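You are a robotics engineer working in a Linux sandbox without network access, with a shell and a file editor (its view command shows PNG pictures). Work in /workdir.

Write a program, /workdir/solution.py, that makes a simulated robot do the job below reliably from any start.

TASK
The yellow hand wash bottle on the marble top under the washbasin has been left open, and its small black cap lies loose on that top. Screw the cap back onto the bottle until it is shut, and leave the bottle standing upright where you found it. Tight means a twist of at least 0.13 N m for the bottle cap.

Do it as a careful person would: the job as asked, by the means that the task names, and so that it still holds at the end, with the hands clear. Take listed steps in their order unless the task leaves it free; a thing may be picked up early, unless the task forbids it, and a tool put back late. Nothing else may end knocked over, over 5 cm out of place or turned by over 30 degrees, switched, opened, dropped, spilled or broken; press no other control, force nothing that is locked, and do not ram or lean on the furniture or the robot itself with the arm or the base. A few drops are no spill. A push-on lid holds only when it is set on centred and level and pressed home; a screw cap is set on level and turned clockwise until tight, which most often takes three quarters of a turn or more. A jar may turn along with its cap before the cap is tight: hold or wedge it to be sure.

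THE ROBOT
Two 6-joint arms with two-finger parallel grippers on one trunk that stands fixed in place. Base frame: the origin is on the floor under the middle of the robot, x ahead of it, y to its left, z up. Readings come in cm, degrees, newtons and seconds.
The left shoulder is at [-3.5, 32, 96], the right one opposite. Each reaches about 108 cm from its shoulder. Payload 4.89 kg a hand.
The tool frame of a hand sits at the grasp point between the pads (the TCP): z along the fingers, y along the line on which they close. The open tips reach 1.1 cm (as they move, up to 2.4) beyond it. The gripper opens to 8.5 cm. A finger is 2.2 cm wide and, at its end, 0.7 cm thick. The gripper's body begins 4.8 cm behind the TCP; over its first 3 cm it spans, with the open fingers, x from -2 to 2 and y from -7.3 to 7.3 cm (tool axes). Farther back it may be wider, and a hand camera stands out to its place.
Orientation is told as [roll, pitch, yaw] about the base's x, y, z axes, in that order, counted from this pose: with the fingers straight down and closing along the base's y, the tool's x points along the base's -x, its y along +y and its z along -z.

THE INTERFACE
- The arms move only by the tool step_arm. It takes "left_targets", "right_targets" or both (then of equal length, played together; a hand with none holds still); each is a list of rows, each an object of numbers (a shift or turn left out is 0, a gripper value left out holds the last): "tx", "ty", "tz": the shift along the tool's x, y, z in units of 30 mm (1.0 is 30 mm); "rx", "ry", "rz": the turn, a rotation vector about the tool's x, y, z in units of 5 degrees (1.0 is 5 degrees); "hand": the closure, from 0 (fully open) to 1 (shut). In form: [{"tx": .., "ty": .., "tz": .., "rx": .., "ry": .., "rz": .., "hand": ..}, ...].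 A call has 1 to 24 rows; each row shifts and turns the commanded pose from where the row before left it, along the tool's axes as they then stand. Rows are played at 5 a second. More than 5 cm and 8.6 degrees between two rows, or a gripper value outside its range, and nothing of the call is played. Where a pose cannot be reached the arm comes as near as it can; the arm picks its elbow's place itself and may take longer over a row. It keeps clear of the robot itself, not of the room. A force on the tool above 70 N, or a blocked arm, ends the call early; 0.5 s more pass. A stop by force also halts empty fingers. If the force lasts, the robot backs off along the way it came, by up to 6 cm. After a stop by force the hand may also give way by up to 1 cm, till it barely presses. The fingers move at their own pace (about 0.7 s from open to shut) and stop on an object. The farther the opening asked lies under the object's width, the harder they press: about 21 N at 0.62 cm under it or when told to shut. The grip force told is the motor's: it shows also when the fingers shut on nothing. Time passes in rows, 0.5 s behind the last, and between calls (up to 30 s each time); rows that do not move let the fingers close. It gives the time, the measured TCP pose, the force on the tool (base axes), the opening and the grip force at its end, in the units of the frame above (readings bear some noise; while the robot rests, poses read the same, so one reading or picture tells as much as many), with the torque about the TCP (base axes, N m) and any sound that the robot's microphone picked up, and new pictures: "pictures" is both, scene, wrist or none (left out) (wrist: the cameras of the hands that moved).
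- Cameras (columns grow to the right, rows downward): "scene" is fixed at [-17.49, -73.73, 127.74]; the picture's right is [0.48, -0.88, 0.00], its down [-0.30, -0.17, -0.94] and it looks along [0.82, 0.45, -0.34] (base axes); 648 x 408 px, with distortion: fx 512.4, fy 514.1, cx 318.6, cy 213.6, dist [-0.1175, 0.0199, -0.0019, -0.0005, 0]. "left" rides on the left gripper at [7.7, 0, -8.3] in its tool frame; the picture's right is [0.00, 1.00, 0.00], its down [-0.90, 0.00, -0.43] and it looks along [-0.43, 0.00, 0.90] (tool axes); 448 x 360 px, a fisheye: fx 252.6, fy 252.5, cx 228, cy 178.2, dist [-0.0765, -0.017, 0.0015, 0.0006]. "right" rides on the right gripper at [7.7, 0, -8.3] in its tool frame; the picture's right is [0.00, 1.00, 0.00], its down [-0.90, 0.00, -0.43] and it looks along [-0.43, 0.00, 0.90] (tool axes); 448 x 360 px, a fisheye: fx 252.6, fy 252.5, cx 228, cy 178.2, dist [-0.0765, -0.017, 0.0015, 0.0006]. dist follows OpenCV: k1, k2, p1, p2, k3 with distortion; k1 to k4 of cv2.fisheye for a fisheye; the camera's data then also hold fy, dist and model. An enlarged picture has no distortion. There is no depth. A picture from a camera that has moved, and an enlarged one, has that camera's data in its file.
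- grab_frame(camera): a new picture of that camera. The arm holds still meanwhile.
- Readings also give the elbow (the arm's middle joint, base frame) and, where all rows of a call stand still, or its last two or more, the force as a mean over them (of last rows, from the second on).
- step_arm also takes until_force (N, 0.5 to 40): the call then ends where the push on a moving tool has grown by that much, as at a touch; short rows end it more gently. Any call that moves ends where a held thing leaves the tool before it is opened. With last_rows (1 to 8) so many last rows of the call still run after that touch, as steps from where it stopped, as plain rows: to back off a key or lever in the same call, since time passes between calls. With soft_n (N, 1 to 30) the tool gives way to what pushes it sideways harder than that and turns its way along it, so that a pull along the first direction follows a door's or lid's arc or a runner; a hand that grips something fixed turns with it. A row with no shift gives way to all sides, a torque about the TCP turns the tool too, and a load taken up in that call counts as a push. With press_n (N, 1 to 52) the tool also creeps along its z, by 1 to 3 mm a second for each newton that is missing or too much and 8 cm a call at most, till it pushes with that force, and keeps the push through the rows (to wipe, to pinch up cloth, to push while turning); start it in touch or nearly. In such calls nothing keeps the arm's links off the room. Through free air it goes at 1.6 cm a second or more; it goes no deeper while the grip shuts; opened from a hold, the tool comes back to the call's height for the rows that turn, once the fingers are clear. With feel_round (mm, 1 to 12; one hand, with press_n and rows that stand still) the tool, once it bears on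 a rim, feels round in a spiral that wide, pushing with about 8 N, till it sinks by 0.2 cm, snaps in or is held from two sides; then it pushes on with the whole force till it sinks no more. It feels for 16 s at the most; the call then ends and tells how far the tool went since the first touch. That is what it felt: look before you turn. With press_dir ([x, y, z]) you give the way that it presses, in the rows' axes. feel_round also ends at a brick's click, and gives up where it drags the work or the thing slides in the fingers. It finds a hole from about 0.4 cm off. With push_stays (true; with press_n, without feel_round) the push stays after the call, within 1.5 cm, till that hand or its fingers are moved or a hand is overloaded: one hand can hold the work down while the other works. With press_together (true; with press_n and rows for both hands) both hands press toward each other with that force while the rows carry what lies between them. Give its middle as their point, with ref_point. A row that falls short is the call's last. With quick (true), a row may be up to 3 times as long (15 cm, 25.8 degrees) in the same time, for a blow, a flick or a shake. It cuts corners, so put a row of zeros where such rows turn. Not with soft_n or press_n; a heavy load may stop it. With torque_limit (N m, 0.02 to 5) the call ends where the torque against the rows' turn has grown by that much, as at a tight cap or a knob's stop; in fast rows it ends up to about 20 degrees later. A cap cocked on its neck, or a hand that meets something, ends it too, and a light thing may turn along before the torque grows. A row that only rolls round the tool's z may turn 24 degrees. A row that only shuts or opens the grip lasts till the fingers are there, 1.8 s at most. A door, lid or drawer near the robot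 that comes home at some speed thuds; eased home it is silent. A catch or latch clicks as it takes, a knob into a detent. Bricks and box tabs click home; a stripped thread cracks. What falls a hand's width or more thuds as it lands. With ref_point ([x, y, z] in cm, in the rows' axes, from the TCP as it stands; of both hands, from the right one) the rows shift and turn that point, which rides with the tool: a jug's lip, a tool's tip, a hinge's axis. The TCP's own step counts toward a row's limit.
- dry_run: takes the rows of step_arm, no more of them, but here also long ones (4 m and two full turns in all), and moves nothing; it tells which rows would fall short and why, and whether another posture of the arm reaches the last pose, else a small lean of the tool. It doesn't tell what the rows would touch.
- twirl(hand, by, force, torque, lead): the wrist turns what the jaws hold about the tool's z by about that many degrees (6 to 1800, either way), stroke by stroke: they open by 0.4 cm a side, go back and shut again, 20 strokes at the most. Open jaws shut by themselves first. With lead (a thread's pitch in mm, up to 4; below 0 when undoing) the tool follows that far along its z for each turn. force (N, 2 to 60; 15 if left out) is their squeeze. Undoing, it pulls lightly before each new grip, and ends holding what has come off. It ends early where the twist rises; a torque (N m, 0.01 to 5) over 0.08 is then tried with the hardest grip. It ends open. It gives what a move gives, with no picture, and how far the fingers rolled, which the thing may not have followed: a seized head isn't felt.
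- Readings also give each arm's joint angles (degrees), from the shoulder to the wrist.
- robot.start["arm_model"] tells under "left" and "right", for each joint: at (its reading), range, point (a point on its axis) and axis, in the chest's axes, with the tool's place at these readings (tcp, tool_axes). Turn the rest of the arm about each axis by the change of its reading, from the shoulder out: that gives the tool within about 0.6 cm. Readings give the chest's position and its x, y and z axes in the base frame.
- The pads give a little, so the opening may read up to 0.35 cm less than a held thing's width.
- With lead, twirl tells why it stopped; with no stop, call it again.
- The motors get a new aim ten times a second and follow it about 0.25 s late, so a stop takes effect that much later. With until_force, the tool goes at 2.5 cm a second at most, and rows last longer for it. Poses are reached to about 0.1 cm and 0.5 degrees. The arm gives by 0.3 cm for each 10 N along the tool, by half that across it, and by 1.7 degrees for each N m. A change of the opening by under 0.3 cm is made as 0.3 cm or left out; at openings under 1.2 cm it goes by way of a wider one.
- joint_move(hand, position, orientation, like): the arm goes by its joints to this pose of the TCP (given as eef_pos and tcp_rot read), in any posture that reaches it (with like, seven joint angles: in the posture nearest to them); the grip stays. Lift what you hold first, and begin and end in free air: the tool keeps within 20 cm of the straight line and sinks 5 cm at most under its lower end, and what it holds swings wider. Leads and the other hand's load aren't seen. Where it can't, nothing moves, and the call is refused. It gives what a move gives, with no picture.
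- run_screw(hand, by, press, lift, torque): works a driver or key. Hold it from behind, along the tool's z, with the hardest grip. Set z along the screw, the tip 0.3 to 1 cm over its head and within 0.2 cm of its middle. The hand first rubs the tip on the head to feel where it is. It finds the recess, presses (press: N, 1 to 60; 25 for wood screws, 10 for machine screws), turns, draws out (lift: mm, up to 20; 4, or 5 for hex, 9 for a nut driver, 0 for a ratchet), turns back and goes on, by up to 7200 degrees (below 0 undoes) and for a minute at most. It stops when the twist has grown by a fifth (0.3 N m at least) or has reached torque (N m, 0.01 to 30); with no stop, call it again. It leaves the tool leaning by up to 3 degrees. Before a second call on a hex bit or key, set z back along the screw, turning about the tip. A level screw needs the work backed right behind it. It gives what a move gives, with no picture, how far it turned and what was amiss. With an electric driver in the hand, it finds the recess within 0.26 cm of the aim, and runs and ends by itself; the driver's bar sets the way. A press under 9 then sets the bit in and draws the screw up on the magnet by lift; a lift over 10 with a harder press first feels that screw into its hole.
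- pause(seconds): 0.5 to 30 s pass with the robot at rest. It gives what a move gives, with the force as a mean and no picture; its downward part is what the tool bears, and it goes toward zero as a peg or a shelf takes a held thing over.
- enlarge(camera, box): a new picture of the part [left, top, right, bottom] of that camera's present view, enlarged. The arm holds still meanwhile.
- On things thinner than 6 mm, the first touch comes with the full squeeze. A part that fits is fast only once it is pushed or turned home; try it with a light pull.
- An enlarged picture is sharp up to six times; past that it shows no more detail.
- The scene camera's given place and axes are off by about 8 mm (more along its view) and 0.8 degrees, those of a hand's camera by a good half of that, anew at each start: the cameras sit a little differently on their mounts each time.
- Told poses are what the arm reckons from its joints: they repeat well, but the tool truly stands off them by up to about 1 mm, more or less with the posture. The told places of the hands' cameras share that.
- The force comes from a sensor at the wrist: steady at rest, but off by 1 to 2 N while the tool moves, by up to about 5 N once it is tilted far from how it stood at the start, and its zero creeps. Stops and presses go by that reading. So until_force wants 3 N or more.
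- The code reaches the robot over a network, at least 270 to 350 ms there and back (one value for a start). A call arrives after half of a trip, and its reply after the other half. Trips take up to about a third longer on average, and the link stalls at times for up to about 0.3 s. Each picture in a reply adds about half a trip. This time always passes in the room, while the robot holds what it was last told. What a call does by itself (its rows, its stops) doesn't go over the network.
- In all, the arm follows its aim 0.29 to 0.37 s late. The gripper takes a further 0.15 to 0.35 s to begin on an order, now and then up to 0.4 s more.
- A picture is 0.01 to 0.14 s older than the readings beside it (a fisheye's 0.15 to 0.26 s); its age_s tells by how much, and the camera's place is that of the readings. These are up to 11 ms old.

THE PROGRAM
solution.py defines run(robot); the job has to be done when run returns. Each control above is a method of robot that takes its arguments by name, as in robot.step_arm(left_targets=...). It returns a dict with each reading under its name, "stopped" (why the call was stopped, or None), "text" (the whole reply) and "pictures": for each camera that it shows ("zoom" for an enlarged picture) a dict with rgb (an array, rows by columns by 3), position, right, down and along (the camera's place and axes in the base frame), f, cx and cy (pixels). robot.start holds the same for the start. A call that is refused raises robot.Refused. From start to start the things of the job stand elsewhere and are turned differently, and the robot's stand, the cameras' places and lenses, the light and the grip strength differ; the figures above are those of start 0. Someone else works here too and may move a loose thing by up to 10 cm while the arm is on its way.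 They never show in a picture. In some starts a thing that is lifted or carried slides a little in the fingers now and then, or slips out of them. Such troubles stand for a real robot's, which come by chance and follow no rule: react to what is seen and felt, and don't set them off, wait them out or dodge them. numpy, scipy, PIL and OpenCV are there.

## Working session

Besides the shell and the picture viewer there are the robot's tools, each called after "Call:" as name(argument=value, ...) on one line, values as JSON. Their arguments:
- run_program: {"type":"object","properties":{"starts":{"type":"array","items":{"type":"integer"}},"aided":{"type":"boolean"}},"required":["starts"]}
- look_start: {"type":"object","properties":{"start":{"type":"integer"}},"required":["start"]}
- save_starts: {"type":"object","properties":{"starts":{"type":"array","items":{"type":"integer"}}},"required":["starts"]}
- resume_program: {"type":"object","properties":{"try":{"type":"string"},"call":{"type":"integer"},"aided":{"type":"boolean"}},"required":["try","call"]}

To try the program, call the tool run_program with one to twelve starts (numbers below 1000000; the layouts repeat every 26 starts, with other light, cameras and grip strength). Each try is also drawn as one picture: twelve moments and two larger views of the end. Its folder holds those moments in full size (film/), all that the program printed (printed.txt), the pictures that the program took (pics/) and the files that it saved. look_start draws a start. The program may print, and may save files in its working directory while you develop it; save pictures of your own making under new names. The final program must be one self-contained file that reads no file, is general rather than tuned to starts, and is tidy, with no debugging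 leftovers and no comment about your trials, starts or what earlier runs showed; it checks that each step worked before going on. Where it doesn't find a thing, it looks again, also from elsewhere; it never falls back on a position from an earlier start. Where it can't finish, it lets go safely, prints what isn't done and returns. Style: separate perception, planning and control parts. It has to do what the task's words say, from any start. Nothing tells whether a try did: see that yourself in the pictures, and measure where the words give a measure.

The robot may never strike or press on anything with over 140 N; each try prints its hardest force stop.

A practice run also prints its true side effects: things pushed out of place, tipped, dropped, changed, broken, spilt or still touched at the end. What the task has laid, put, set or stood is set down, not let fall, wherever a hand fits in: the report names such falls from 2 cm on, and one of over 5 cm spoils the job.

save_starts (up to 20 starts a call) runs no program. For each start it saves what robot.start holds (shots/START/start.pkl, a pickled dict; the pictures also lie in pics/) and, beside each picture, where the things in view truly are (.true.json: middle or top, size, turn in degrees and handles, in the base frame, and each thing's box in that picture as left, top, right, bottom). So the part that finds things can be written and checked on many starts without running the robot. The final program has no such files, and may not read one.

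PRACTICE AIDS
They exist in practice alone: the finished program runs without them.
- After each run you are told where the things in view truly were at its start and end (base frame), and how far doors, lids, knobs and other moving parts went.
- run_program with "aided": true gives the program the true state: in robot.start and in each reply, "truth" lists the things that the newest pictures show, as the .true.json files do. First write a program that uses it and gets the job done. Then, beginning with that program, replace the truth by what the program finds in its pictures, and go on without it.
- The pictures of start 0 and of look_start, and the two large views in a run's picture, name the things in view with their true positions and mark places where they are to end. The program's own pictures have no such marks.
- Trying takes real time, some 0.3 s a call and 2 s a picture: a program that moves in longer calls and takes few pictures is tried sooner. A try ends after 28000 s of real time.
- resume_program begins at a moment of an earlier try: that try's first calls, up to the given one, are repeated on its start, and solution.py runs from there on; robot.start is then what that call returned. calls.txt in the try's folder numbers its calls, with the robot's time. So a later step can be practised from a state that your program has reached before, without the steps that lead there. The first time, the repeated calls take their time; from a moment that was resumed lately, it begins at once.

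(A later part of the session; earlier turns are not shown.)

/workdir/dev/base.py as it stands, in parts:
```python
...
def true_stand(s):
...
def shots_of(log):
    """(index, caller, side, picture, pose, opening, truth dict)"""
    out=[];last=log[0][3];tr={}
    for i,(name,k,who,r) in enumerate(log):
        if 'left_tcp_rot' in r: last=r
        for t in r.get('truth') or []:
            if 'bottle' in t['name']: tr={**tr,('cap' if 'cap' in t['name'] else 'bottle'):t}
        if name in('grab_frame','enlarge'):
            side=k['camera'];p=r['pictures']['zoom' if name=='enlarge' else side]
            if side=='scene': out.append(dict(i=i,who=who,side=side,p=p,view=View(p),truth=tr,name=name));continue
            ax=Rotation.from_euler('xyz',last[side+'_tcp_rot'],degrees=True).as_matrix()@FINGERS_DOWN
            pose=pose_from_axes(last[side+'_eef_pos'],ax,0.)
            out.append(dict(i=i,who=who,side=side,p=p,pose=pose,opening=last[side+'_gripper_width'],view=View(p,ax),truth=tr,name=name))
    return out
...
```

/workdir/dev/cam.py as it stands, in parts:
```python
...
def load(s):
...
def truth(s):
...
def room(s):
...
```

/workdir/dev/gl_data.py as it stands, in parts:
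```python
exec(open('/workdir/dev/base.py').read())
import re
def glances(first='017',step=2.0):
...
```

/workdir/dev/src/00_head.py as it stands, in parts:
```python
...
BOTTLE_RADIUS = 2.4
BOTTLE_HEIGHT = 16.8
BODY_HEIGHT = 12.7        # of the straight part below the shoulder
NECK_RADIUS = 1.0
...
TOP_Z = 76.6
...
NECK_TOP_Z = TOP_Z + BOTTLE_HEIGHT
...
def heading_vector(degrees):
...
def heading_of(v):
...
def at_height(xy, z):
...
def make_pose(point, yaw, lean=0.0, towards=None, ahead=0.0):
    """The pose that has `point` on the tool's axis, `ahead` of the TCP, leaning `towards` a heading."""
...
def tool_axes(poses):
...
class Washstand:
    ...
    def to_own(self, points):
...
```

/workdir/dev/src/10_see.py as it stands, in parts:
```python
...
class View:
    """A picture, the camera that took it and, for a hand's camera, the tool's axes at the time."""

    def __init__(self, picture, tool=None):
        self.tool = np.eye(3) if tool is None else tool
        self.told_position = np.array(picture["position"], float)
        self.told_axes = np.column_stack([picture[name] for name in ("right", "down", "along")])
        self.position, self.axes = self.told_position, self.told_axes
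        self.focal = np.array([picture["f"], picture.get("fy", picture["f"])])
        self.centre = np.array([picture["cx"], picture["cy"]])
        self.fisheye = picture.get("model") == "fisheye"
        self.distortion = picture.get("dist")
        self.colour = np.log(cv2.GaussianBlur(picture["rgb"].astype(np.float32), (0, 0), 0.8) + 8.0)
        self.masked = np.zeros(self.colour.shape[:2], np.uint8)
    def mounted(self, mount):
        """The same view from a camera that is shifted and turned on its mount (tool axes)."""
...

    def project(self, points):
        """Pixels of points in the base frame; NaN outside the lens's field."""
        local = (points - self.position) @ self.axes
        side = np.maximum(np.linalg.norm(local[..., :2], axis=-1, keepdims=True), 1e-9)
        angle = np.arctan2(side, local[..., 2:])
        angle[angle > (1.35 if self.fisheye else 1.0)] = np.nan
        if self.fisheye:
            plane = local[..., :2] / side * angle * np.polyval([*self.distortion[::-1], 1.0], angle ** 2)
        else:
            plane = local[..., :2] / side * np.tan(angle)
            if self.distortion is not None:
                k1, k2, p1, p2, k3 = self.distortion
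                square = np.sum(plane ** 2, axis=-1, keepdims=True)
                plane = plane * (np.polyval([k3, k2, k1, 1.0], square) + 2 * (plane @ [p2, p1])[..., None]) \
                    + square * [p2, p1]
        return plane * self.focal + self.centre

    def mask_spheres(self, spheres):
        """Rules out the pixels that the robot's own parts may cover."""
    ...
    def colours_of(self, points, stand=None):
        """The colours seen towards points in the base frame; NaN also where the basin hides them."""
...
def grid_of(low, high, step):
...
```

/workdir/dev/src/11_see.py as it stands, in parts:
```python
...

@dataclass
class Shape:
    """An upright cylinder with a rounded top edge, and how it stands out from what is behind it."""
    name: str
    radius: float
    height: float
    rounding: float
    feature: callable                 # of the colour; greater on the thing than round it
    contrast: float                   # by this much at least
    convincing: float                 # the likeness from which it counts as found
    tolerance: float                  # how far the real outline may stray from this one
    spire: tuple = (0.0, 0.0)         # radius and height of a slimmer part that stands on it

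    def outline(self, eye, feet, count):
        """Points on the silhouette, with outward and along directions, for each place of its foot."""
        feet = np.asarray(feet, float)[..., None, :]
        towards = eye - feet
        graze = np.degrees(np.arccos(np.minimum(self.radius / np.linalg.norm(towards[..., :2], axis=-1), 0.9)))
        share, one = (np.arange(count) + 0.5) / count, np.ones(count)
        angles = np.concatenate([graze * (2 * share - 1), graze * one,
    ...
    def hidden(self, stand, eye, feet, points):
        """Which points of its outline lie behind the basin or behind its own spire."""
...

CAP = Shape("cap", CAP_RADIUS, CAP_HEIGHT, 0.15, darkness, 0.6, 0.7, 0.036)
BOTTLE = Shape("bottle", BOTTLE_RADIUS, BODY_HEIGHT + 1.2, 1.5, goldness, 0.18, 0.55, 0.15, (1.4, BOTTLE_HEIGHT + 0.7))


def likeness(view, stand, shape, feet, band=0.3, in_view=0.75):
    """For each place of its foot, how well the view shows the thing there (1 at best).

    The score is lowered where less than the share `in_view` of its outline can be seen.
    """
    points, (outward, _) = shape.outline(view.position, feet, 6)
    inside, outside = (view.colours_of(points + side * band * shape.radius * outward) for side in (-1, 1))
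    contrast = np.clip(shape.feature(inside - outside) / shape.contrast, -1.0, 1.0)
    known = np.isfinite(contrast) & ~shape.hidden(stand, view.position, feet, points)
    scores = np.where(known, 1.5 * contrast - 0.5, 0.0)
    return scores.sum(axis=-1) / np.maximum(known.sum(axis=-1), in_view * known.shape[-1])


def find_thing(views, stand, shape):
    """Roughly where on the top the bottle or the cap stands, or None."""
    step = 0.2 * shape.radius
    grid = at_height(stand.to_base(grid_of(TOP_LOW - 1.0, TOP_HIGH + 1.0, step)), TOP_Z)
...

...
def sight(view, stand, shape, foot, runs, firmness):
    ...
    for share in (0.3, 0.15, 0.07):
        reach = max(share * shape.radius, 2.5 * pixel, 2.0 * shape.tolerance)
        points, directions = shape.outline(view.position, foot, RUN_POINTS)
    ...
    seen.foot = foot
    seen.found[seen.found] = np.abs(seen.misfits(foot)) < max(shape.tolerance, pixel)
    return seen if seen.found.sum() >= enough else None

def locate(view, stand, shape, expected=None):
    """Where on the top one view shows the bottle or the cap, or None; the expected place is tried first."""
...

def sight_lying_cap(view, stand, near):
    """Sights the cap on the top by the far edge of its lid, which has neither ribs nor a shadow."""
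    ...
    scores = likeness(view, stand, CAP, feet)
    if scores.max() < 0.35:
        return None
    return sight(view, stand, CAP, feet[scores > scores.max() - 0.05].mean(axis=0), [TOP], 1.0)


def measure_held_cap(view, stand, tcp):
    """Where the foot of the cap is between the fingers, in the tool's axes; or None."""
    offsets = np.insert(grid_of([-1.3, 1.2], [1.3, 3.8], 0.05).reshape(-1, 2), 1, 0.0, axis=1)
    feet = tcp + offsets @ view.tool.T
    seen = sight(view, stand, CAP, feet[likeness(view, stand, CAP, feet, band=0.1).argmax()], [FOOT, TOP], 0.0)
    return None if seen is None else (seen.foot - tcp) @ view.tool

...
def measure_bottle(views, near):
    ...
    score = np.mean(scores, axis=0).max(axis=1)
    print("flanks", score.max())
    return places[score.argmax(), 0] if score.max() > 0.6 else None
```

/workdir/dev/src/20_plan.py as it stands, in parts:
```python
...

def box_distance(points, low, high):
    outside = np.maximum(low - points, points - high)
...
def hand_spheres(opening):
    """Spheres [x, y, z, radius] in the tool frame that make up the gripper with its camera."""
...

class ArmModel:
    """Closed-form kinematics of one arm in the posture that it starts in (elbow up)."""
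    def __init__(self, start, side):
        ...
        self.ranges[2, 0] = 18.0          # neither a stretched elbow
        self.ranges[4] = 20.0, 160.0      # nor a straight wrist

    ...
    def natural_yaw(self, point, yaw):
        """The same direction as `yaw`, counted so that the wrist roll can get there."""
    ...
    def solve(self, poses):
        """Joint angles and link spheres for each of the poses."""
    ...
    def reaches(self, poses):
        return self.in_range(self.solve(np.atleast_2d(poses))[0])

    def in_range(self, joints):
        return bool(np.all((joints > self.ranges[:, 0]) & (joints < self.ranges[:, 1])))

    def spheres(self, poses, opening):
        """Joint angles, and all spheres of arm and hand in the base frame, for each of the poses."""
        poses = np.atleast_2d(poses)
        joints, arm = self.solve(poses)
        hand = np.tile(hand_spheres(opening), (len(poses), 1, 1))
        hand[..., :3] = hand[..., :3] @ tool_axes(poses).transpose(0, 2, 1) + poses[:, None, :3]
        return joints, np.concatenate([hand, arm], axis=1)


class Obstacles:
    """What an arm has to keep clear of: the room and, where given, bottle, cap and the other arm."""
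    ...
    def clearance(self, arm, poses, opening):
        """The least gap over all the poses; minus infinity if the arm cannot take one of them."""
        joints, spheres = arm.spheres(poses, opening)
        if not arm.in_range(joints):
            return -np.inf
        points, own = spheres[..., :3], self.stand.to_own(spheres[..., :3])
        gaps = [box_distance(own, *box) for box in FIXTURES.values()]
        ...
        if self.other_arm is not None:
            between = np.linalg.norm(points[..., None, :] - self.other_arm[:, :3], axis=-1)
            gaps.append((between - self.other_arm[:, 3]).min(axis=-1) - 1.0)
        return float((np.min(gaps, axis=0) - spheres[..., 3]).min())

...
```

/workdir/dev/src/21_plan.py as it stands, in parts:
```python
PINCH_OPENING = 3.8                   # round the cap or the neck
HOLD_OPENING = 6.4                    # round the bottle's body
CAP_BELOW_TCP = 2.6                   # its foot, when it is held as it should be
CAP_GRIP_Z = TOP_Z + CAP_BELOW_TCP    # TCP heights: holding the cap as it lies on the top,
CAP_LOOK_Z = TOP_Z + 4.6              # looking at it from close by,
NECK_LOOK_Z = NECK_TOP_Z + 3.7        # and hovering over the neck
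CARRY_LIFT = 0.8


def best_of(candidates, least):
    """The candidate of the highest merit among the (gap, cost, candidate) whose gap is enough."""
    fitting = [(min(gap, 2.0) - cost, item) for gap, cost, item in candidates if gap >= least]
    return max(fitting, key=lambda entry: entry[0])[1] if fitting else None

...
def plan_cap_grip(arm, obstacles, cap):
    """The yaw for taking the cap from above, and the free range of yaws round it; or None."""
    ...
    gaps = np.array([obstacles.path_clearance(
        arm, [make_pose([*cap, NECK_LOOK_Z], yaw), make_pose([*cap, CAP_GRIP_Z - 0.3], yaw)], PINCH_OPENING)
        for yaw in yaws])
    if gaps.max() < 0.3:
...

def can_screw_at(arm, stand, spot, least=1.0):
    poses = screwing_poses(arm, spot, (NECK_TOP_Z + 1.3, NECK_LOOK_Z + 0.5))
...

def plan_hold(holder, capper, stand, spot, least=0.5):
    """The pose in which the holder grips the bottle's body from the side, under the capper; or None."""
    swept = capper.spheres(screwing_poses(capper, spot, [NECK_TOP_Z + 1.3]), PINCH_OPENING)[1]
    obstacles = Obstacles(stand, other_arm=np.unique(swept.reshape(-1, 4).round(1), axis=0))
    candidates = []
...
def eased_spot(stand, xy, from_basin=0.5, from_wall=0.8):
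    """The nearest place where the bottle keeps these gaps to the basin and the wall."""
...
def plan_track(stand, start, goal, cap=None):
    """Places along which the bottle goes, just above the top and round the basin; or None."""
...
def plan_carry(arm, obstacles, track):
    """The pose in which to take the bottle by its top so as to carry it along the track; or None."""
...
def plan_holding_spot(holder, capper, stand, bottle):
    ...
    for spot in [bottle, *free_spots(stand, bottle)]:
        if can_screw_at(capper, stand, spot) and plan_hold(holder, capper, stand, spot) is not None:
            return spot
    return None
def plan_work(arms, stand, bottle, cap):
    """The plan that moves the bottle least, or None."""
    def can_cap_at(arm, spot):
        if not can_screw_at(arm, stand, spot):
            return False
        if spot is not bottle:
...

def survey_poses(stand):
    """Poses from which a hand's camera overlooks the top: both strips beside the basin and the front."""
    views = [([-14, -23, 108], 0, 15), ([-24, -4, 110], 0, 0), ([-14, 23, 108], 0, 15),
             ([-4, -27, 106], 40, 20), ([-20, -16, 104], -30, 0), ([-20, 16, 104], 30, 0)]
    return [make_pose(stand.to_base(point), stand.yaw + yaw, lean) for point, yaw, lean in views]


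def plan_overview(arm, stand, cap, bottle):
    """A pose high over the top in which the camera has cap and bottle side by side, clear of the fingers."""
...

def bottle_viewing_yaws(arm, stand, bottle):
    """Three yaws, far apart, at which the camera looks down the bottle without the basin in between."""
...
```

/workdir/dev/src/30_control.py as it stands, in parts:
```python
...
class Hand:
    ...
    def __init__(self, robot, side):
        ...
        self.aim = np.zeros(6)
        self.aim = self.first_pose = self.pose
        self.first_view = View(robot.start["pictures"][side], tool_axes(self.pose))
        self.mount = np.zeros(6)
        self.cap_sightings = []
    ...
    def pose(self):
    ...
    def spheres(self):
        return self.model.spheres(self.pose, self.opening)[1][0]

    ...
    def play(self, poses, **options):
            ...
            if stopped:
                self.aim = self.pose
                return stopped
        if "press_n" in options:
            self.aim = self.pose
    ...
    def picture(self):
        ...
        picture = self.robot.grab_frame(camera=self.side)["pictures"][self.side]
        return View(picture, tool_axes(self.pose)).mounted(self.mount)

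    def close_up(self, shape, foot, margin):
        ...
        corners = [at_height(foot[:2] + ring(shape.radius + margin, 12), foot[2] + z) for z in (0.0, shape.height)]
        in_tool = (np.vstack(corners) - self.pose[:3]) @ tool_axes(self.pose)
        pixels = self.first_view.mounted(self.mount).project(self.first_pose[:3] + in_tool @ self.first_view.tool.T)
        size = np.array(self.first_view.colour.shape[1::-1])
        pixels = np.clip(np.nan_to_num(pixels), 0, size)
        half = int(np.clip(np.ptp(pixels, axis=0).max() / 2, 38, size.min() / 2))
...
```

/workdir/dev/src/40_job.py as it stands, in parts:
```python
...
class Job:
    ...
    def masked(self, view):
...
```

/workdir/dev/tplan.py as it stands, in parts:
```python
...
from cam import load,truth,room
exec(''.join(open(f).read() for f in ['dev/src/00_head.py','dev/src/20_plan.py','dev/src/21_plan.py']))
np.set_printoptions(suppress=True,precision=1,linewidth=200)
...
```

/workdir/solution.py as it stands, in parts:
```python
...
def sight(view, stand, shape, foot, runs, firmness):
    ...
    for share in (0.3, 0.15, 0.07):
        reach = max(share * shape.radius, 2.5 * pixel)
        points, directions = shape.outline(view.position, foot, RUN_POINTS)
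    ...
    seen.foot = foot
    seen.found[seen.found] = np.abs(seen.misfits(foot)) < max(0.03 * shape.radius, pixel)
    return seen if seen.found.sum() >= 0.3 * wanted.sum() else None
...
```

```bash
cd /workdir; python - <<'E'
p='dev/src/10_see.py';s=open(p).read()
s=s.replace('''    """A picture, the camera that took it and, for a hand's camera, the tool's axes at the time."""

    def __init__(self, picture, tool=None):
        self.tool = np.eye(3) if tool is None else tool
''','''    """A picture, the camera that took it and, for a hand's camera, the tool's pose at the time."""

    def __init__(self, picture, pose=np.zeros(6)):
        self.tcp, self.tool = pose[:3], tool_axes(pose)
''')
s=s.replace('''    def project(self, points):''','''    def carried_to(self, pose):
        """The camera as it will stand with the tool at another pose, to foresee what it will take in."""
        view = copy.copy(self)
        motion = tool_axes(pose) @ self.tool.T
        view.position, view.axes = pose[:3] + motion @ (self.position - self.tcp), motion @ self.axes
        view.masked = np.zeros_like(self.masked)
        return view

    def project(self, points):''')
open(p,'w').write(s)

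p='dev/src/11_see.py';s=open(p).read()
s=s.replace('''    convincing: float                 # the likeness from which it counts as found
    tolerance: float                  # how far the real outline may stray from this one
''','''    convincing: float                 # the likeness from which it counts as found
''')
s=s.replace('darkness, 0.6, 0.7, 0.036)','darkness, 0.6, 0.8)')
s=s.replace('''BOTTLE = Shape("bottle", BOTTLE_RADIUS, BODY_HEIGHT + 1.2, 1.5, goldness, 0.18, 0.55, 0.15, (1.4, BOTTLE_HEIGHT + 0.7))''',
'''BOTTLE = Shape("bottle", LIQUID_RADIUS, BODY_HEIGHT + 1.2, 1.5, goldness, 0.18, 0.7, (1.4, BOTTLE_HEIGHT + 0.7))''')
old=s[s.index('def likeness'):s.index('def find_thing')]
new='''def likeness(view, stand, shape, feet, band=0.3, count=6, in_view=0.75):
    """For each place of its foot, how well the view shows the thing there (1 at best).

    The colours are compared `band` radii inside and outside its outline. The score is
    lowered where less than the share `in_view` of the outline can be seen.
    """
    points, (outward, _) = shape.outline(view.position, feet, count)
    inside, outside = (view.colours_of(points + side * band * shape.radius * outward) for side in (-1, 1))
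    contrast = np.clip(shape.feature(inside - outside) / shape.contrast, -1.0, 1.0)
    known = np.isfinite(contrast) & ~shape.hidden(stand, view.position, feet, points)
    return np.where(known, contrast, 0.0).sum(axis=-1) / np.maximum(known.sum(axis=-1), in_view * known.shape[-1])


def share_in_view(view, stand, shape, place):
    """How much of the outline of a thing on the top is in the picture and not hidden."""
    foot = at_height(place, TOP_Z)
    points = shape.outline(view.position, foot, 12)[0]
    return np.mean(np.isfinite(view.colours_of(points)[:, 0]) & ~shape.hidden(stand, view.position, foot, points))


'''
s=s.replace(old,new)
old=s[s.index('def locate'):s.index('def sight_lying_cap')]
s=s.replace(old,'')
new='''def best_match(view, stand, shape, near):
    """The highest sharp-edged likeness round a place on the top, and where it is."""
    reach = 1.4 * shape.radius
    places = near + grid_of([-reach] * 2, [reach] * 2, reach / 25).reshape(-1, 2)
    pixel = np.linalg.norm(at_height(near, TOP_Z) - view.position) / view.focal[0]
    scores = likeness(view, stand, shape, at_height(places, TOP_Z), max(0.1, 1.5 * pixel / shape.radius), 12, 0.3)
    return scores.max(), places[scores > scores.max() - 0.01].mean(axis=0)


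def locate(view, stand, shape, expected):
    """Where on the top one view from close by shows the bottle or the cap, or None."""
    guesses = [place for place in (expected, find_thing([view], stand, shape)) if place is not None]
    score, place = max((best_match(view, stand, shape, guess) for guess in guesses),
                       key=lambda match: match[0], default=(0.0, None))
    return place if score >= shape.convincing - 0.2 else None


def is_still_there(view, stand, shape, expected):
    """Whether a thing stands where it is expected, even if little of it can be seen."""
    score, place = best_match(view, stand, shape, expected)
    return score > 0.25 and np.linalg.norm(place - expected) < 1.0


@dataclass
class Sighting:'''
s=s.replace('@dataclass\nclass Sighting:',new)
s=s.replace("reach = max(share * shape.radius, 2.5 * pixel, 2.0 * shape.tolerance)","reach = max(share * shape.radius, 2.5 * pixel)")
s=s.replace("max(shape.tolerance, pixel)","max(0.03 * shape.radius, pixel)")
s=s.replace("    if scores.max() < 0.35:","    if scores.max() < 0.57:").replace("feet[scores > scores.max() - 0.05]","feet[scores > scores.max() - 0.035]")
s=s.replace('''    print("flanks", score.max())\n''','')
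s=s.replace('''def measure_held_cap(view, stand, tcp):''','''def measure_held_cap(view, stand):''').replace("feet = tcp + offsets","feet = view.tcp + offsets").replace("(seen.foot - tcp) @","(seen.foot - view.tcp) @")
open(p,'w').write(s)
p='dev/src/00_head.py';s=open(p).read()
s=s.replace("BOTTLE_HEIGHT = 16.8\n","LIQUID_RADIUS = 2.3       # inside the clear wall\nBOTTLE_HEIGHT = 16.8\n")
open(p,'w').write(s)
p='dev/base.py';s=open(p).read()
s=s.replace("view=View(p,ax)","view=View(p,pose)");open(p,'w').write(s)
E
grep -n "maps\b" dev/src/11_see.py; cat dev/tstand.py
cat > dev/tglance.py <<'E'
exec(open('/workdir/dev/gl_data.py').read())
t0=time.time()
for run,s,v,st,t in glances(sys.argv[1] if len(sys.argv)>1 else '017'):
    out=[]
    for r in (0.3,2.0,8.0):
        es=[locate(v,st,BOTTLE,t+r*heading_vector(a)) for a in (20,200)]
        out.append('%s/%d'%(max([np.linalg.norm(e-t).round(2) for e in es if e is not None],default='-'),sum(e is None for e in es)))
    c=''
    if 'cap' in s['truth'] and s['opening']>3:
        tc=np.array(s['truth']['cap']['centre']);e=locate(v,st,CAP,tc[:2]+.5)
        c=('on' if tc[2]>80 else 'top',None if e is None else (e-tc[:2]).round(2).tolist(),round(best_match(v,st,CAP,tc[:2])[0],2))
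    print(run[2:],s['i'],s['who'].split('<')[2][:8],'%.2f %.2f'%(share_in_view(v,st,BOTTLE,t),best_match(v,st,BOTTLE,t)[0]),*out,[int(is_still_there(v,st,BOTTLE,t+r*heading_vector(a))) for r,a in((.3,0),(.3,120),(2,50),(2,230),(5,0),(5,90),(5,180))],c)
print(time.time()-t0)
E
python dev/tglance.py
```

```text
73:    maps = np.zeros((len(views), *free.shape))
74:    maps[:, free] = [np.maximum(likeness(view, stand, shape, grid[free]), 0.0) for view in views]
75:    agreement = ndimage.maximum_filter(maps ** 2, (1, int(4.0 / step), int(4.0 / step))).sum(axis=0)
77:    merit = ndimage.gaussian_filter(maps, (0, 1, 1)) + agreement - distances / 150
78:    best = np.unravel_index(np.where(maps >= shape.convincing, merit, -np.inf).argmax(), maps.shape)
79:    return grid[best[1:]][:2] if maps[best] >= shape.convincing else None
exec(open('/workdir/dev/base.py').read())
for s in SHOTS:
    d=load(s);T=true_stand(s);vs=start_views(d)
    t=time.time();st=find_washstand(vs)
    out=[]
    for sh,tp in ((BOTTLE,np.array(truth(s)['hand wash bottle']['centre'][:2])),(CAP,room(s%26)[1][:2])):
        P=find_thing(vs,st,sh)
        out.append(None if P is None else round(float(np.linalg.norm(P-tp)),1))
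    print(s,s%26,out,'%.1f'%(time.time()-t),end=' | ')
7_start0 5 hover_ov 0.88 0.67 0.23/0 0.23/0 0.2/0 [1, 1, 0, 0, 0, 0, 0] ('top', [0.14, -0.26], np.float64(1.0))
7_start0 19 hover_ov 0.88 0.66 0.2/0 0.22/0 0.2/0 [1, 1, 0, 0, 0, 0, 0] ('top', [0.1, -0.21], np.float64(1.0))
7_start0 23 carry_bo 0.35 0.83 0.17/0 0.19/0 -/2 [1, 1, 0, 0, 0, 0, 0] ('top', None, np.float64(0.0))
7_start0 32 carry_bo 0.35 0.83 0.09/0 0.12/0 -/2 [1, 1, 0, 0, 0, 0, 0] ('top', None, np.float64(0.0))
7_start0 35 carry_bo 0.44 0.79 0.16/0 0.18/0 -/2 [1, 1, 0, 0, 0, 0, 0] ('top', None, np.float64(0.0))
7_start0 38 carry_bo 0.44 0.76 0.2/0 0.24/0 -/2 [1, 1, 0, 0, 0, 0, 0] ('top', None, np.float64(0.0))
7_start0 52 hover_ov 0.88 0.70 0.18/0 0.21/0 0.09/0 [1, 1, 0, 0, 0, 0, 0] ('top', [0.1, -0.24], np.float64(0.93))
7_start0 72 set_cap_ 0.88 0.65 0.05/0 0.04/0 0.03/0 [1, 1, 0, 0, 0, 0, 0] 
7_start0 172 carry_bo 0.88 0.66 0.16/0 0.12/0 0.1/0 [1, 1, 0, 0, 1, 0, 0] ('on', None, np.float64(0.15))
7_start0 175 carry_bo 0.88 0.66 0.06/0 0.07/0 0.08/0 [1, 1, 0, 0, 0, 0, 0] ('on', None, np.float64(0.13))
7_start0 188 put_bott 0.88 0.56 0.06/0 0.08/0 0.08/0 [1, 1, 0, 0, 0, 0, 0] ('on', None, np.float64(0.13))
7_start1 5 hover_ov 0.83 0.65 0.28/0 0.28/0 0.32/0 [1, 1, 0, 0, 0, 0, 0] ('top', [0.01, -0.21], np.float64(1.0))
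7_start1 44 set_cap_ 0.56 0.69 0.11/0 0.15/0 -/2 [1, 1, 0, 0, 0, 0, 0] 
7_start1 101 put_bott 0.23 0.60 0.81/0 0.86/0 -/2 [1, 0, 0, 0, 0, 0, 0] ('on', None, np.float64(0.03))
9_start2 24 overlook 0.88 0.75 0.09/0 0.09/0 0.09/0 [1, 1, 0, 0, 0, 0, 0] ('top', [0.07, -0.05], np.float64(0.92))
9_start2 41 carry_bo 0.88 0.59 0.05/0 0.08/0 0.02/0 [1, 1, 0, 0, 0, 0, 0] ('top', [0.01, 0.1], np.float64(1.0))
9_start2 52 overlook 0.88 0.74 0.11/0 0.08/0 0.08/0 [1, 1, 0, 0, 0, 0, 0] ('top', [0.07, -0.08], np.float64(0.94))
9_start2 67 measure_ 0.88 0.70 0.18/0 0.15/0 0.12/0 [1, 1, 0, 0, 0, 0, 0] 
9_start2 110 carry_bo 0.88 0.65 0.09/0 0.09/0 0.09/0 [1, 1, 0, 0, 0, 0, 0] ('on', None, np.float64(0.16))
9_start2 113 carry_bo 0.88 0.67 0.08/0 0.08/0 0.08/0 [1, 1, 0, 0, 0, 0, 0] ('on', None, np.float64(0.12))
9_start2 123 measure_ 0.88 0.63 0.04/0 0.04/0 0.04/0 [1, 1, 0, 0, 0, 0, 0] ('on', None, np.float64(0.14))
9_start2 149 measure_ 0.88 0.70 0.18/0 0.18/0 0.18/0 [1, 1, 0, 0, 0, 0, 0] ('on', None, np.float64(0.07))
9_start2 152 measure_ 0.88 0.71 0.18/0 0.18/0 0.18/0 [1, 1, 0, 0, 0, 0, 0] ('on', None, np.float64(0.07))
9_start2 181 measure_ 0.88 0.72 0.11/0 0.1/0 0.1/0 [1, 1, 0, 0, 0, 0, 0] ('on', None, np.float64(0.08))
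9_start2 210 measure_ 0.88 0.71 0.18/0 0.18/0 0.18/0 [1, 1, 0, 0, 0, 0, 0] ('on', None, np.float64(0.08))
9_start3 5 overlook 0.88 0.70 0.18/0 0.18/0 0.16/0 [1, 1, 0, 0, 0, 0, 0] ('top', [0.23, -0.14], np.float64(0.77))
9_start3 22 overlook 0.88 0.70 0.16/0 0.18/0 0.13/0 [1, 1, 0, 0, 0, 0, 0] ('top', [0.2, -0.11], np.float64(0.83))
9_start3 45 look_fro 0.79 0.74 0.19/0 0.19/0 0.19/0 [1, 1, 0, 0, 0, 0, 0] ('top', None, np.float64(0.04))
9_start4 5 overlook 0.88 0.66 0.06/0 0.07/0 0.06/0 [1, 1, 0, 0, 0, 0, 0] ('top', [0.03, -0.11], np.float64(1.0))
9_start4 19 overlook 0.88 0.66 0.06/0 0.07/0 0.06/0 [1, 1, 0, 0, 0, 0, 0] ('top', [0.06, -0.14], np.float64(1.0))
9_start4 23 overlook 0.88 0.65 0.06/0 0.06/0 0.06/0 [1, 1, 0, 0, 0, 0, 0] ('top', [0.02, -0.12], np.float64(1.0))
9_start4 38 measure_ 0.88 0.64 0.08/0 0.08/0 0.08/0 [1, 1, 0, 0, 0, 0, 0] 
9_start4 81 put_bott 0.50 0.52 0.19/0 0.19/0 -/2 [1, 1, 0, 0, 0, 0, 0] ('on', None, np.float64(0.52))
9_start5 5 overlook 0.58 0.74 0.16/0 0.19/0 0.19/0 [1, 1, 0, 0, 0, 0, 0] ('top', [0.08, 0.06], np.float64(1.0))
9_start5 19 overlook 0.58 0.73 0.11/0 0.13/0 0.13/0 [1, 1, 0, 0, 0, 0, 0] ('top', [0.06, 0.06], np.float64(1.0))
9_start5 23 carry_bo 0.15 0.36 -/2 -/2 -/2 [1, 1, 0, 0, 0, 0, 0] ('top', None, np.float64(0.0))
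9_start5 32 carry_bo 0.12 0.42 -/2 -/2 -/2 [1, 1, 0, 0, 0, 0, 0] ('top', None, np.float64(0.0))
9_start5 59 carry_bo 0.15 0.35 -/2 -/2 -/2 [1, 1, 0, 0, 0, 0, 0] ('top', None, np.float64(0.0))
9_start5 86 carry_bo 0.15 0.41 -/2 -/2 -/2 [1, 1, 0, 0, 0, 0, 0] ('top', None, np.float64(0.0))
9_start6 5 overlook 0.83 0.58 0.07/0 0.07/0 0.07/0 [1, 1, 0, 0, 0, 0, 0] ('top', [-0.04, -0.11], np.float64(0.85))
9_start6 18 overlook 0.83 0.55 0.07/0 0.07/0 0.07/0 [1, 1, 0, 0, 0, 0, 0] ('top', [-0.04, -0.17], np.float64(0.86))
9_start6 37 measure_ 0.88 0.56 0.16/0 0.14/0 -/2 [1, 1, 0, 0, 0, 0, 0] 
9_start6 102 carry_bo 0.88 0.66 0.06/0 0.06/0 0.06/0 [1, 1, 0, 0, 0, 0, 0] ('on', None, np.float64(0.23))
9_start6 105 carry_bo 0.88 0.69 0.01/0 0.04/0 0.01/0 [1, 1, 0, 0, 0, 0, 0] ('on', None, np.float64(0.17))
9_start6 138 carry_bo 0.88 0.68 0.11/0 0.11/0 0.11/0 [1, 1, 0, 0, 0, 0, 0] ('on', None, np.float64(0.2))
9_start7 5 overlook 0.88 0.73 0.22/0 0.15/0 0.15/0 [1, 1, 0, 0, 0, 0, 0] ('top', [-0.09, -0.23], np.float64(1.0))
9_start7 19 overlook 0.88 0.74 0.26/0 0.26/0 0.26/0 [1, 1, 0, 0, 0, 0, 0] ('top', [-0.07, -0.24], np.float64(1.0))
9_start7 23 carry_bo 0.88 0.75 0.1/0 0.1/0 0.1/0 [1, 1, 0, 0, 0, 0, 0] ('top', None, np.float64(0.0))
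9_start7 34 overlook 0.88 0.76 0.11/0 0.1/0 0.09/0 [1, 1, 0, 0, 0, 0, 0] ('top', [-0.11, -0.28], np.float64(0.83))
9_start7 49 measure_ 0.88 0.69 0.18/0 0.18/0 0.18/0 [1, 1, 0, 0, 0, 0, 0] 
9_start7 108 carry_bo 0.88 0.84 0.05/0 0.05/0 0.05/0 [1, 1, 0, 0, 0, 0, 0] ('on', None, np.float64(0.15))
9_start7 121 put_bott 0.88 0.76 0.02/0 0.02/0 0.02/0 [1, 1, 0, 0, 0, 0, 0] ('on', None, np.float64(0.15))
178.6156084537506
```

```bash
cd /workdir; python - <<'E'
p='dev/src/11_see.py';s=open(p).read()
s=s.replace('''    convincing: float                 # the likeness from which it counts as found
''','''    rough_match: float                # the likeness from which it counts as found: from afar,
    sharp_match: float                # and from close by
''')
s=s.replace('darkness, 0.6, 0.8)','darkness, 0.6, 0.8, 0.65)').replace('goldness, 0.18, 0.7, (1.4','goldness, 0.18, 0.7, 0.42, (1.4')
s=s.replace("score >= shape.convincing - 0.2","score >= shape.sharp_match").replace("shape.convincing","shape.rough_match")
s=s.replace('''    """Whether a thing stands where it is expected, even if little of it can be seen."""
    score, place = best_match(view, stand, shape, expected)
    return score > 0.25 and np.linalg.norm(place - expected) < 1.0
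''','''    """Whether the view bears out, as far as it can, that a thing stands where it is expected."""
    share = share_in_view(view, stand, shape, expected)
    score, place = best_match(view, stand, shape, expected)
    return share < 0.1 or (score >= shape.sharp_match * min(1.0, share / 0.3) and np.linalg.norm(place - expected) < 1.0)
''')
s=s.replace("maps[:, free] = [np.maximum(likeness(view, stand, shape, grid[free]), 0.0) for view in views]","maps[:, free] = [np.maximum(likeness(view, stand, shape, grid[free]), 0.0) for view in views]")
s=s.replace("ndimage.maximum_filter(maps ** 2, (1,","ndimage.maximum_filter(maps ** 3, (1,")
open(p,'w').write(s)

p='dev/src/20_plan.py';s=open(p).read()
s=s.replace("self.ranges[4] = 20.0, 160.0      # nor a straight wrist","self.ranges[4] = 20.0, 155.0      # nor a straight wrist")
s=s.replace('''    def spheres(self, poses, opening):
        """Joint angles, and all spheres of arm and hand in the base frame, for each of the poses."""
        poses = np.atleast_2d(poses)
        joints, arm = self.solve(poses)
        hand = np.tile(hand_spheres(opening), (len(poses), 1, 1))
        hand[..., :3] = hand[..., :3] @ tool_axes(poses).transpose(0, 2, 1) + poses[:, None, :3]
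        return joints, np.concatenate([hand, arm], axis=1)
''','''    def spheres(self, poses, opening):
        """All spheres of hand and arm in the base frame, for each of the poses."""
        poses = np.atleast_2d(poses)
        return np.concatenate([placed_hand(poses, opening), self.solve(poses)[1]], axis=1)
''')
s=s.replace('''class ArmModel:''','''def placed_hand(poses, opening):
    spheres = np.tile(hand_spheres(opening), (len(poses), 1, 1))
    spheres[..., :3] = spheres[..., :3] @ tool_axes(poses).transpose(0, 2, 1) + poses[:, None, :3]
    return spheres


def sphere_gaps(spheres, others):
    """For each of the spheres, the distance from its middle to the nearest of the others."""
    between = np.linalg.norm(spheres[..., None, :3] - others[..., None, :, :3], axis=-1)
    return (between - others[..., None, :, 3]).min(axis=-1)


class ArmModel:''')
s=s.replace('''        return self.in_range(self.solve(np.atleast_2d(poses))[0])

    def in_range(self, joints):
        return bool(np.all((joints > self.ranges[:, 0]) & (joints < self.ranges[:, 1])))
''','''        """Whether the arm takes all the poses within its joints' ranges, the hand clear of its own forearm."""
        poses = np.atleast_2d(poses)
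        joints, links = self.solve(poses)
        if not np.all((joints > self.ranges[:, 0]) & (joints < self.ranges[:, 1])):
            return False
        hand = placed_hand(poses, HOLD_OPENING)[:, :-WRIST_SPHERES]
        return bool(np.all(sphere_gaps(hand, links[:, FOREARM_SPHERES]) > hand[..., 3] + 2.3))
''')
s=s.replace('''        joints, spheres = arm.spheres(poses, opening)
        if not arm.in_range(joints):
            return -np.inf
''','''        if not arm.reaches(poses):
            return -np.inf
        spheres = arm.spheres(poses, opening)
''')
s=s.replace('''            between = np.linalg.norm(points[..., None, :] - self.other_arm[:, :3], axis=-1)
            gaps.append((between - self.other_arm[:, 3]).min(axis=-1) - 1.0)
''','''            gaps.append(sphere_gaps(spheres, self.other_arm) - 1.0)
''')
s=s.replace('''def box_distance(''','''PINCH_OPENING = 3.8                   # round the cap or the neck
HOLD_OPENING = 6.4                    # round the bottle's body
CAP_BELOW_TCP = 2.6                   # its foot, when it is held as it should be
CAP_GRIP_Z = TOP_Z + CAP_BELOW_TCP    # TCP heights: holding the cap as it lies on the top,
CAP_LOOK_Z = TOP_Z + 4.6              # looking at it from close by,
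NECK_LOOK_Z = NECK_TOP_Z + 3.7        # and hovering over the neck
CARRY_LIFT = 0.8

WRIST_SPHERES = 4                     # the last of a hand's spheres
FOREARM_SPHERES = slice(15, 20)       # the outer half of the forearm, among an arm's spheres


def box_distance(''',1)
open(p,'w').write(s)

p='dev/src/21_plan.py';s=open(p).read()
s=s[s.index('def best_of'):]
s=s.replace("PINCH_OPENING)[1]\n","PINCH_OPENING)\n")
s=s.replace("def can_screw_at(arm, stand, spot, least=1.0):","def can_screw_at(arm, stand, spot, least):").replace("def plan_hold(holder, capper, stand, spot, least=0.5):","def plan_hold(holder, capper, stand, spot, least):")
s=s.replace('''        if can_screw_at(capper, stand, spot) and plan_hold(holder, capper, stand, spot) is not None:
''','''        least = STAYING_GAP if spot is bottle else CHOSEN_GAP
        if can_screw_at(capper, stand, spot, least) and plan_hold(holder, capper, stand, spot, least) is not None:
''')
s=s.replace("        if not can_screw_at(arm, stand, spot):\n","        if not can_screw_at(arm, stand, spot, STAYING_GAP if spot is bottle else CHOSEN_GAP):\n")
old=s[s.index('def plan_overview'):s.index('def bottle_viewing_yaws')]
new='''def plan_view(arm, camera, stand, things):
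    """A pose high over the top from which the camera has all the (shape, place) in plain view; or None."""
    middle = np.mean([place for _, place in things], axis=0)
    candidates = []
    for back in (0.0, 5.0, 10.0, 16.0):
        point = at_height(middle - back * heading_vector(stand.yaw), NECK_LOOK_Z + 3.0)
        for turn in (0.0, -30.0, 30.0, -60.0, 60.0):
            for lean in (0.0, 18.0):
                pose = make_pose(point, arm.natural_yaw(point, heading_of(stand.centre - middle) + turn), lean)
                gap = Obstacles(stand).clearance(arm, pose, PINCH_OPENING)
                if gap >= 1.0:
                    view = camera.carried_to(pose)
                    view.mask_spheres(placed_hand(pose[None], PINCH_OPENING)[0])
                    share = min(share_in_view(view, stand, shape, place) for shape, place in things)
                    candidates.append((gap, back / 20 + abs(turn) / 150 + lean / 100 - 10.0 * share, pose))
    return best_of(candidates, 1.0)


'''
s=s.replace(old,new).replace("\n\n\n\ndef survey_poses","\n\n\ndef survey_poses")
open(p,'w').write(s)
p='dev/src/20_plan.py';s=open(p).read()
s=s.replace("CARRY_LIFT = 0.8\n","CARRY_LIFT = 0.8\nSTAYING_GAP = 0.6                     # the least gap for the arms: to work where the bottle stands,\nCHOSEN_GAP = 1.0                      # and at a place that it is carried to\n")
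open(p,'w').write(s)

p='dev/src/30_control.py';s=open(p).read()
s=s.replace('''        self.aim = self.first_pose = self.pose
        self.first_view = View(robot.start["pictures"][side], tool_axes(self.pose))
''','''        self.aim = self.pose
        self.camera = View(robot.start["pictures"][side], self.pose)
''')
s=s.replace("self.model.spheres(self.pose, self.opening)[1][0]","self.model.spheres(self.pose, self.opening)[0]")
s=s.replace("View(picture, tool_axes(self.pose))","View(picture, self.pose)")
s=s.replace('''        in_tool = (np.vstack(corners) - self.pose[:3]) @ tool_axes(self.pose)
        pixels = self.first_view.mounted(self.mount).project(self.first_pose[:3] + in_tool @ self.first_view.tool.T)
        size = np.array(self.first_view.colour.shape[1::-1])
''','''        pixels = self.camera.mounted(self.mount).carried_to(self.pose).project(np.vstack(corners))
        size = np.array(self.camera.masked.shape[::-1])
''')
open(p,'w').write(s)
E
sed -i 's/\[1\]\[0\])/[0])/' dev/base.py dev/gl_data.py; grep -n "spheres" dev/base.py dev/gl_data.py dev/tplan.py; cat dev/tplan.py; python dev/tstand.py
```

```text
dev/base.py:11:        A=ArmModel(d,side);sp.append(A.spheres(np.array([*d[side+'_eef_pos'],0,0,0.]),8.5)[0])
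dev/base.py:14:        v=View(d['pictures'][k]);v.mask_spheres(sp);vs.append(v)
dev/gl_data.py:20:        v=s['view'].mounted(mount);A=ArmModel(log[0][3],s['side']);v.mask_spheres(A.spheres(s['pose'],s['opening'])[0])
import sys,glob,time; sys.path.insert(0,'dev')
from cam import load,truth,room
exec(''.join(open(f).read() for f in ['dev/src/00_head.py','dev/src/20_plan.py','dev/src/21_plan.py']))
np.set_printoptions(suppress=True,precision=1,linewidth=200)
for s in range(14):
    d=load(s);R,o=room(s);st=Washstand((o+R@[15.56,19.34,0])[:2],heading_of(R[:,0]))
    b=np.array(truth(s)['hand wash bottle']['centre'][:2]);c=o[:2]
    arms={k:ArmModel(d,k) for k in ('left','right')}
    t=time.time();p=plan_work(arms,st,b,c);t=time.time()-t
    if p is None: print(s,'NONE');continue
    A=arms[p.capper];H=arms[p.holder]
    g=plan_hold(H,A,st,p.holding_spot)
    cg=plan_cap_grip(A,Obstacles(st,p.capping_spot),c)
    back=None
    if p.holding_spot is not b:
        back=plan_carry(A,Obstacles(st),plan_track(st,p.holding_spot,eased_spot(st,b)))
    print(s,p.capper,st.to_own(b),st.to_own(p.capping_spot),st.to_own(p.holding_spot),'hold yaw',round(g[5]-st.yaw),'lean',round(np.hypot(*g[3:5])),'cap',np.array(cg)-st.yaw,'back',None if back is None else (round(np.hypot(*back[3:5])),round(back[5]-st.yaw)),'t %.1f'%t)
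0 0 [1.4, 1.2] 3.1 | 26 0 [0.5, 0.4] 2.9 | 52 0 [0.5, 0.5] 2.8 | 78 0 [1.1, 0.7] 2.9 | 1 1 [0.9, 0.7] 3.1 | 27 1 [2.0, 1.3] 2.9 | 53 1 [0.1, 0.3] 3.1 | 79 1 [0.2, 0.1] 2.7 | 2 2 [1.7, 0.4] 2.7 | 28 2 [0.9, 0.2] 2.9 | 54 2 [1.6, 0.5] 2.7 | 80 2 [0.8, 0.5] 2.7 | 3 3 [1.0, 1.0] 2.3 | 29 3 [1.0, 0.2] 2.5 | 55 3 [0.8, 0.5] 2.5 | 81 3 [1.6, 1.0] 2.9 | 4 4 [1.7, 0.3] 2.7 | 30 4 [1.0, 1.0] 2.4 | 56 4 [1.6, 0.7] 2.8 | 82 4 [0.2, 0.4] 2.8 | 5 5 [1.2, 0.9] 2.5 | 31 5 [0.5, 1.4] 2.5 | 57 5 [1.2, 0.5] 2.3 | 83 5 [0.8, 1.1] 2.1 | 6 6 [0.4, 0.7] 2.3 | 32 6 [0.8, 1.2] 3.0 | 58 6 [3.2, 1.3] 2.9 | 84 6 [0.4, 0.5] 3.2 | 7 7 [2.8, 0.1] 2.9 | 33 7 [0.7, 0.7] 2.8 | 59 7 [2.5, 0.9] 2.6 | 85 7 [0.7, 0.8] 2.1 | 8 8 [0.9, 0.4] 2.1 | 34 8 [2.7, 0.8] 2.3 | 60 8 [0.5, 0.8] 2.3 | 86 8 [1.3, 0.3] 2.7 | 9 9 [0.6, 0.6] 2.5 | 35 9 [1.2, 1.2] 2.6 | 61 9 [1.1, 0.6] 2.6 | 87 9 [1.3, 1.4] 2.8 | 10 10 [0.8, 0.2] 2.7 | 36 10 [1.6, 0.5] 2.6 | 62 10 [0.6, 0.4] 2.8 | 88 10 [4.2, 0.9] 2.6 | 11 11 [0.4, 0.6] 2.7 | 37 11 [0.1, 0.4] 2.8 | 63 11 [0.7, 0.8] 3.1 | 89 11 [0.4, 0.6] 2.9 | 12 12 [0.8, 0.3] 2.8 | 38 12 [0.4, 0.7] 2.7 | 64 12 [1.1, 0.3] 2.8 | 13 13 [1.2, 1.8] 2.8 | 39 13 [2.3, 1.1] 2.8 | 65 13 [0.5, 0.6] 2.8 | 
```

```bash
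cd /workdir; cat > dev/tplan.py <<'E'
exec(open('/workdir/dev/base.py').read())
np.set_printoptions(suppress=True,precision=1,linewidth=200)
for s in range(14):
    d=load(s);st=true_stand(s);o=room(s)[1]
    b=np.array(truth(s)['hand wash bottle']['centre'][:2]);c=o[:2]
    arms={k:ArmModel(d,k) for k in ('left','right')}
    t=time.time();p=plan_work(arms,st,b,c);t=time.time()-t
    if p is None: print(s,'NONE');continue
    A=arms[p.capper];H=arms[p.holder]
    g=plan_hold(H,A,st,p.holding_spot,0.3)
    cg=plan_cap_grip(A,Obstacles(st,p.capping_spot),c)
    back=None
    if p.holding_spot is not b:
        back=plan_carry(A,Obstacles(st),plan_track(st,p.holding_spot,eased_spot(st,b)))
    cam=View(d['pictures'][p.capper],np.array([*d[p.capper+'_eef_pos'],0,0,0.]));vw=[]
    for th in ([(BOTTLE,b)],[(BOTTLE,b),(CAP,c)]):
        q=plan_view(A,cam,st,th);v=cam.carried_to(q);v.mask_spheres(placed_hand(q[None],3.8)[0]);vw.append([round(float(share_in_view(v,st,*x)),2) for x in th])
    print(s,p.capper,st.to_own(b),st.to_own(p.capping_spot),st.to_own(p.holding_spot),'hold yaw',round(g[5]-st.yaw),'lean',round(np.hypot(*g[3:5])),'cap',np.array(cg)-st.yaw,'back',None if back is None else (round(np.hypot(*back[3:5])),round(back[5]-st.yaw)),vw,'t %.1f'%t)
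E
python dev/tplan.py
```

```text
0 right [ 12.6 -19.5] [  3.8 -20.9] [-10.5 -20.9] hold yaw -8 lean 70 cap [ 22.8 -22.2  67.8] back (20, 48) [[0.92], [0.88, 1.0]] t 1.2
1 left [  0.7 -19.8] [  0.7 -19.8] [  0.7 -19.8] hold yaw 94 lean 62 cap [-22.6 -67.6  22.4] back None [[0.88], [0.88, 1.0]] t 1.1
2 left [  1.3 -20.5] [ -5.2 -20.9] [ -5.2 -20.9] hold yaw 54 lean 70 cap [-23.2 -68.2  21.8] back (20, -81) [[0.88], [0.88, 1.0]] t 1.3
3 left [  2.7 -20.4] [ -3.8 -20.9] [ -3.8 -20.9] hold yaw 67 lean 70 cap [-28.3 -73.3  16.7] back (20, -65) [[0.88], [0.88, 1.0]] t 1.6
4 left [ -0.4 -20.7] [ -0.4 -20.7] [ -0.4 -20.7] hold yaw 77 lean 62 cap [-21.1 -66.1  23.9] back None [[0.88], [0.88, 1.0]] t 1.3
5 left [  5.7 -19. ] [  3.8 -20.9] [  3.8 -20.9] hold yaw 61 lean 70 cap [ -3.3 -48.3  41.7] back (20, -55) [[0.88], [0.83, 1.0]] t 1.4
6 right [ -5.9 -19.3] [ -5.9 -19.3] [-12.  -20.1] hold yaw -16 lean 70 cap [ 14.3 -30.7  59.3] back (0, 71) [[0.88], [0.88, 1.0]] t 0.9
7 right [ 15.6 -21.4] [  4.5 -20.9] [ -9.8 -20.9] hold yaw -3 lean 70 cap [ 19.9 -25.1  64.9] back (20, 15) [[0.88], [0.88, 1.0]] t 1.1
8 left [ -1.5 -20.6] [ -1.5 -20.6] [ -1.5 -20.6] hold yaw 75 lean 62 cap [-24.8 -69.8  20.2] back None [[0.88], [0.88, 1.0]] t 1.3
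9 left [  8.1 -20.8] [ -0.8 -20.9] [ -0.8 -20.9] hold yaw 72 lean 62 cap [-21.1 -66.1  23.9] back (20, 66) [[0.92], [0.88, 1.0]] t 1.8
10 left [  9.4 -18.2] [  1.5 -20.9] [  1.5 -20.9] hold yaw 75 lean 62 cap [-26.6 -71.6  18.4] back (28, -42) [[0.92], [0.88, 1.0]] t 1.6
11 left [ -7.6 -18.7] [ -7.6 -18.7] [ -7.6 -18.7] hold yaw 68 lean 70 cap [-37.6 -45.1 -37.6] back None [[0.88], [0.88, 1.0]] t 1.0
12 left [  0.2 -19.9] [  0.2 -19.9] [ -4.5 -20.9] hold yaw 54 lean 62 cap [ -4.2 -49.2  40.8] back (0, -85) [[0.88], [0.88, 1.0]] t 2.2
13 left [ 16.3 -21. ] [ -3.8 -20.9] [ -3.8 -20.9] hold yaw 67 lean 70 cap [-51.8 -74.3  -6.8] back (44, 22) [[0.88], [0.88, 1.0]] t 2.3
```

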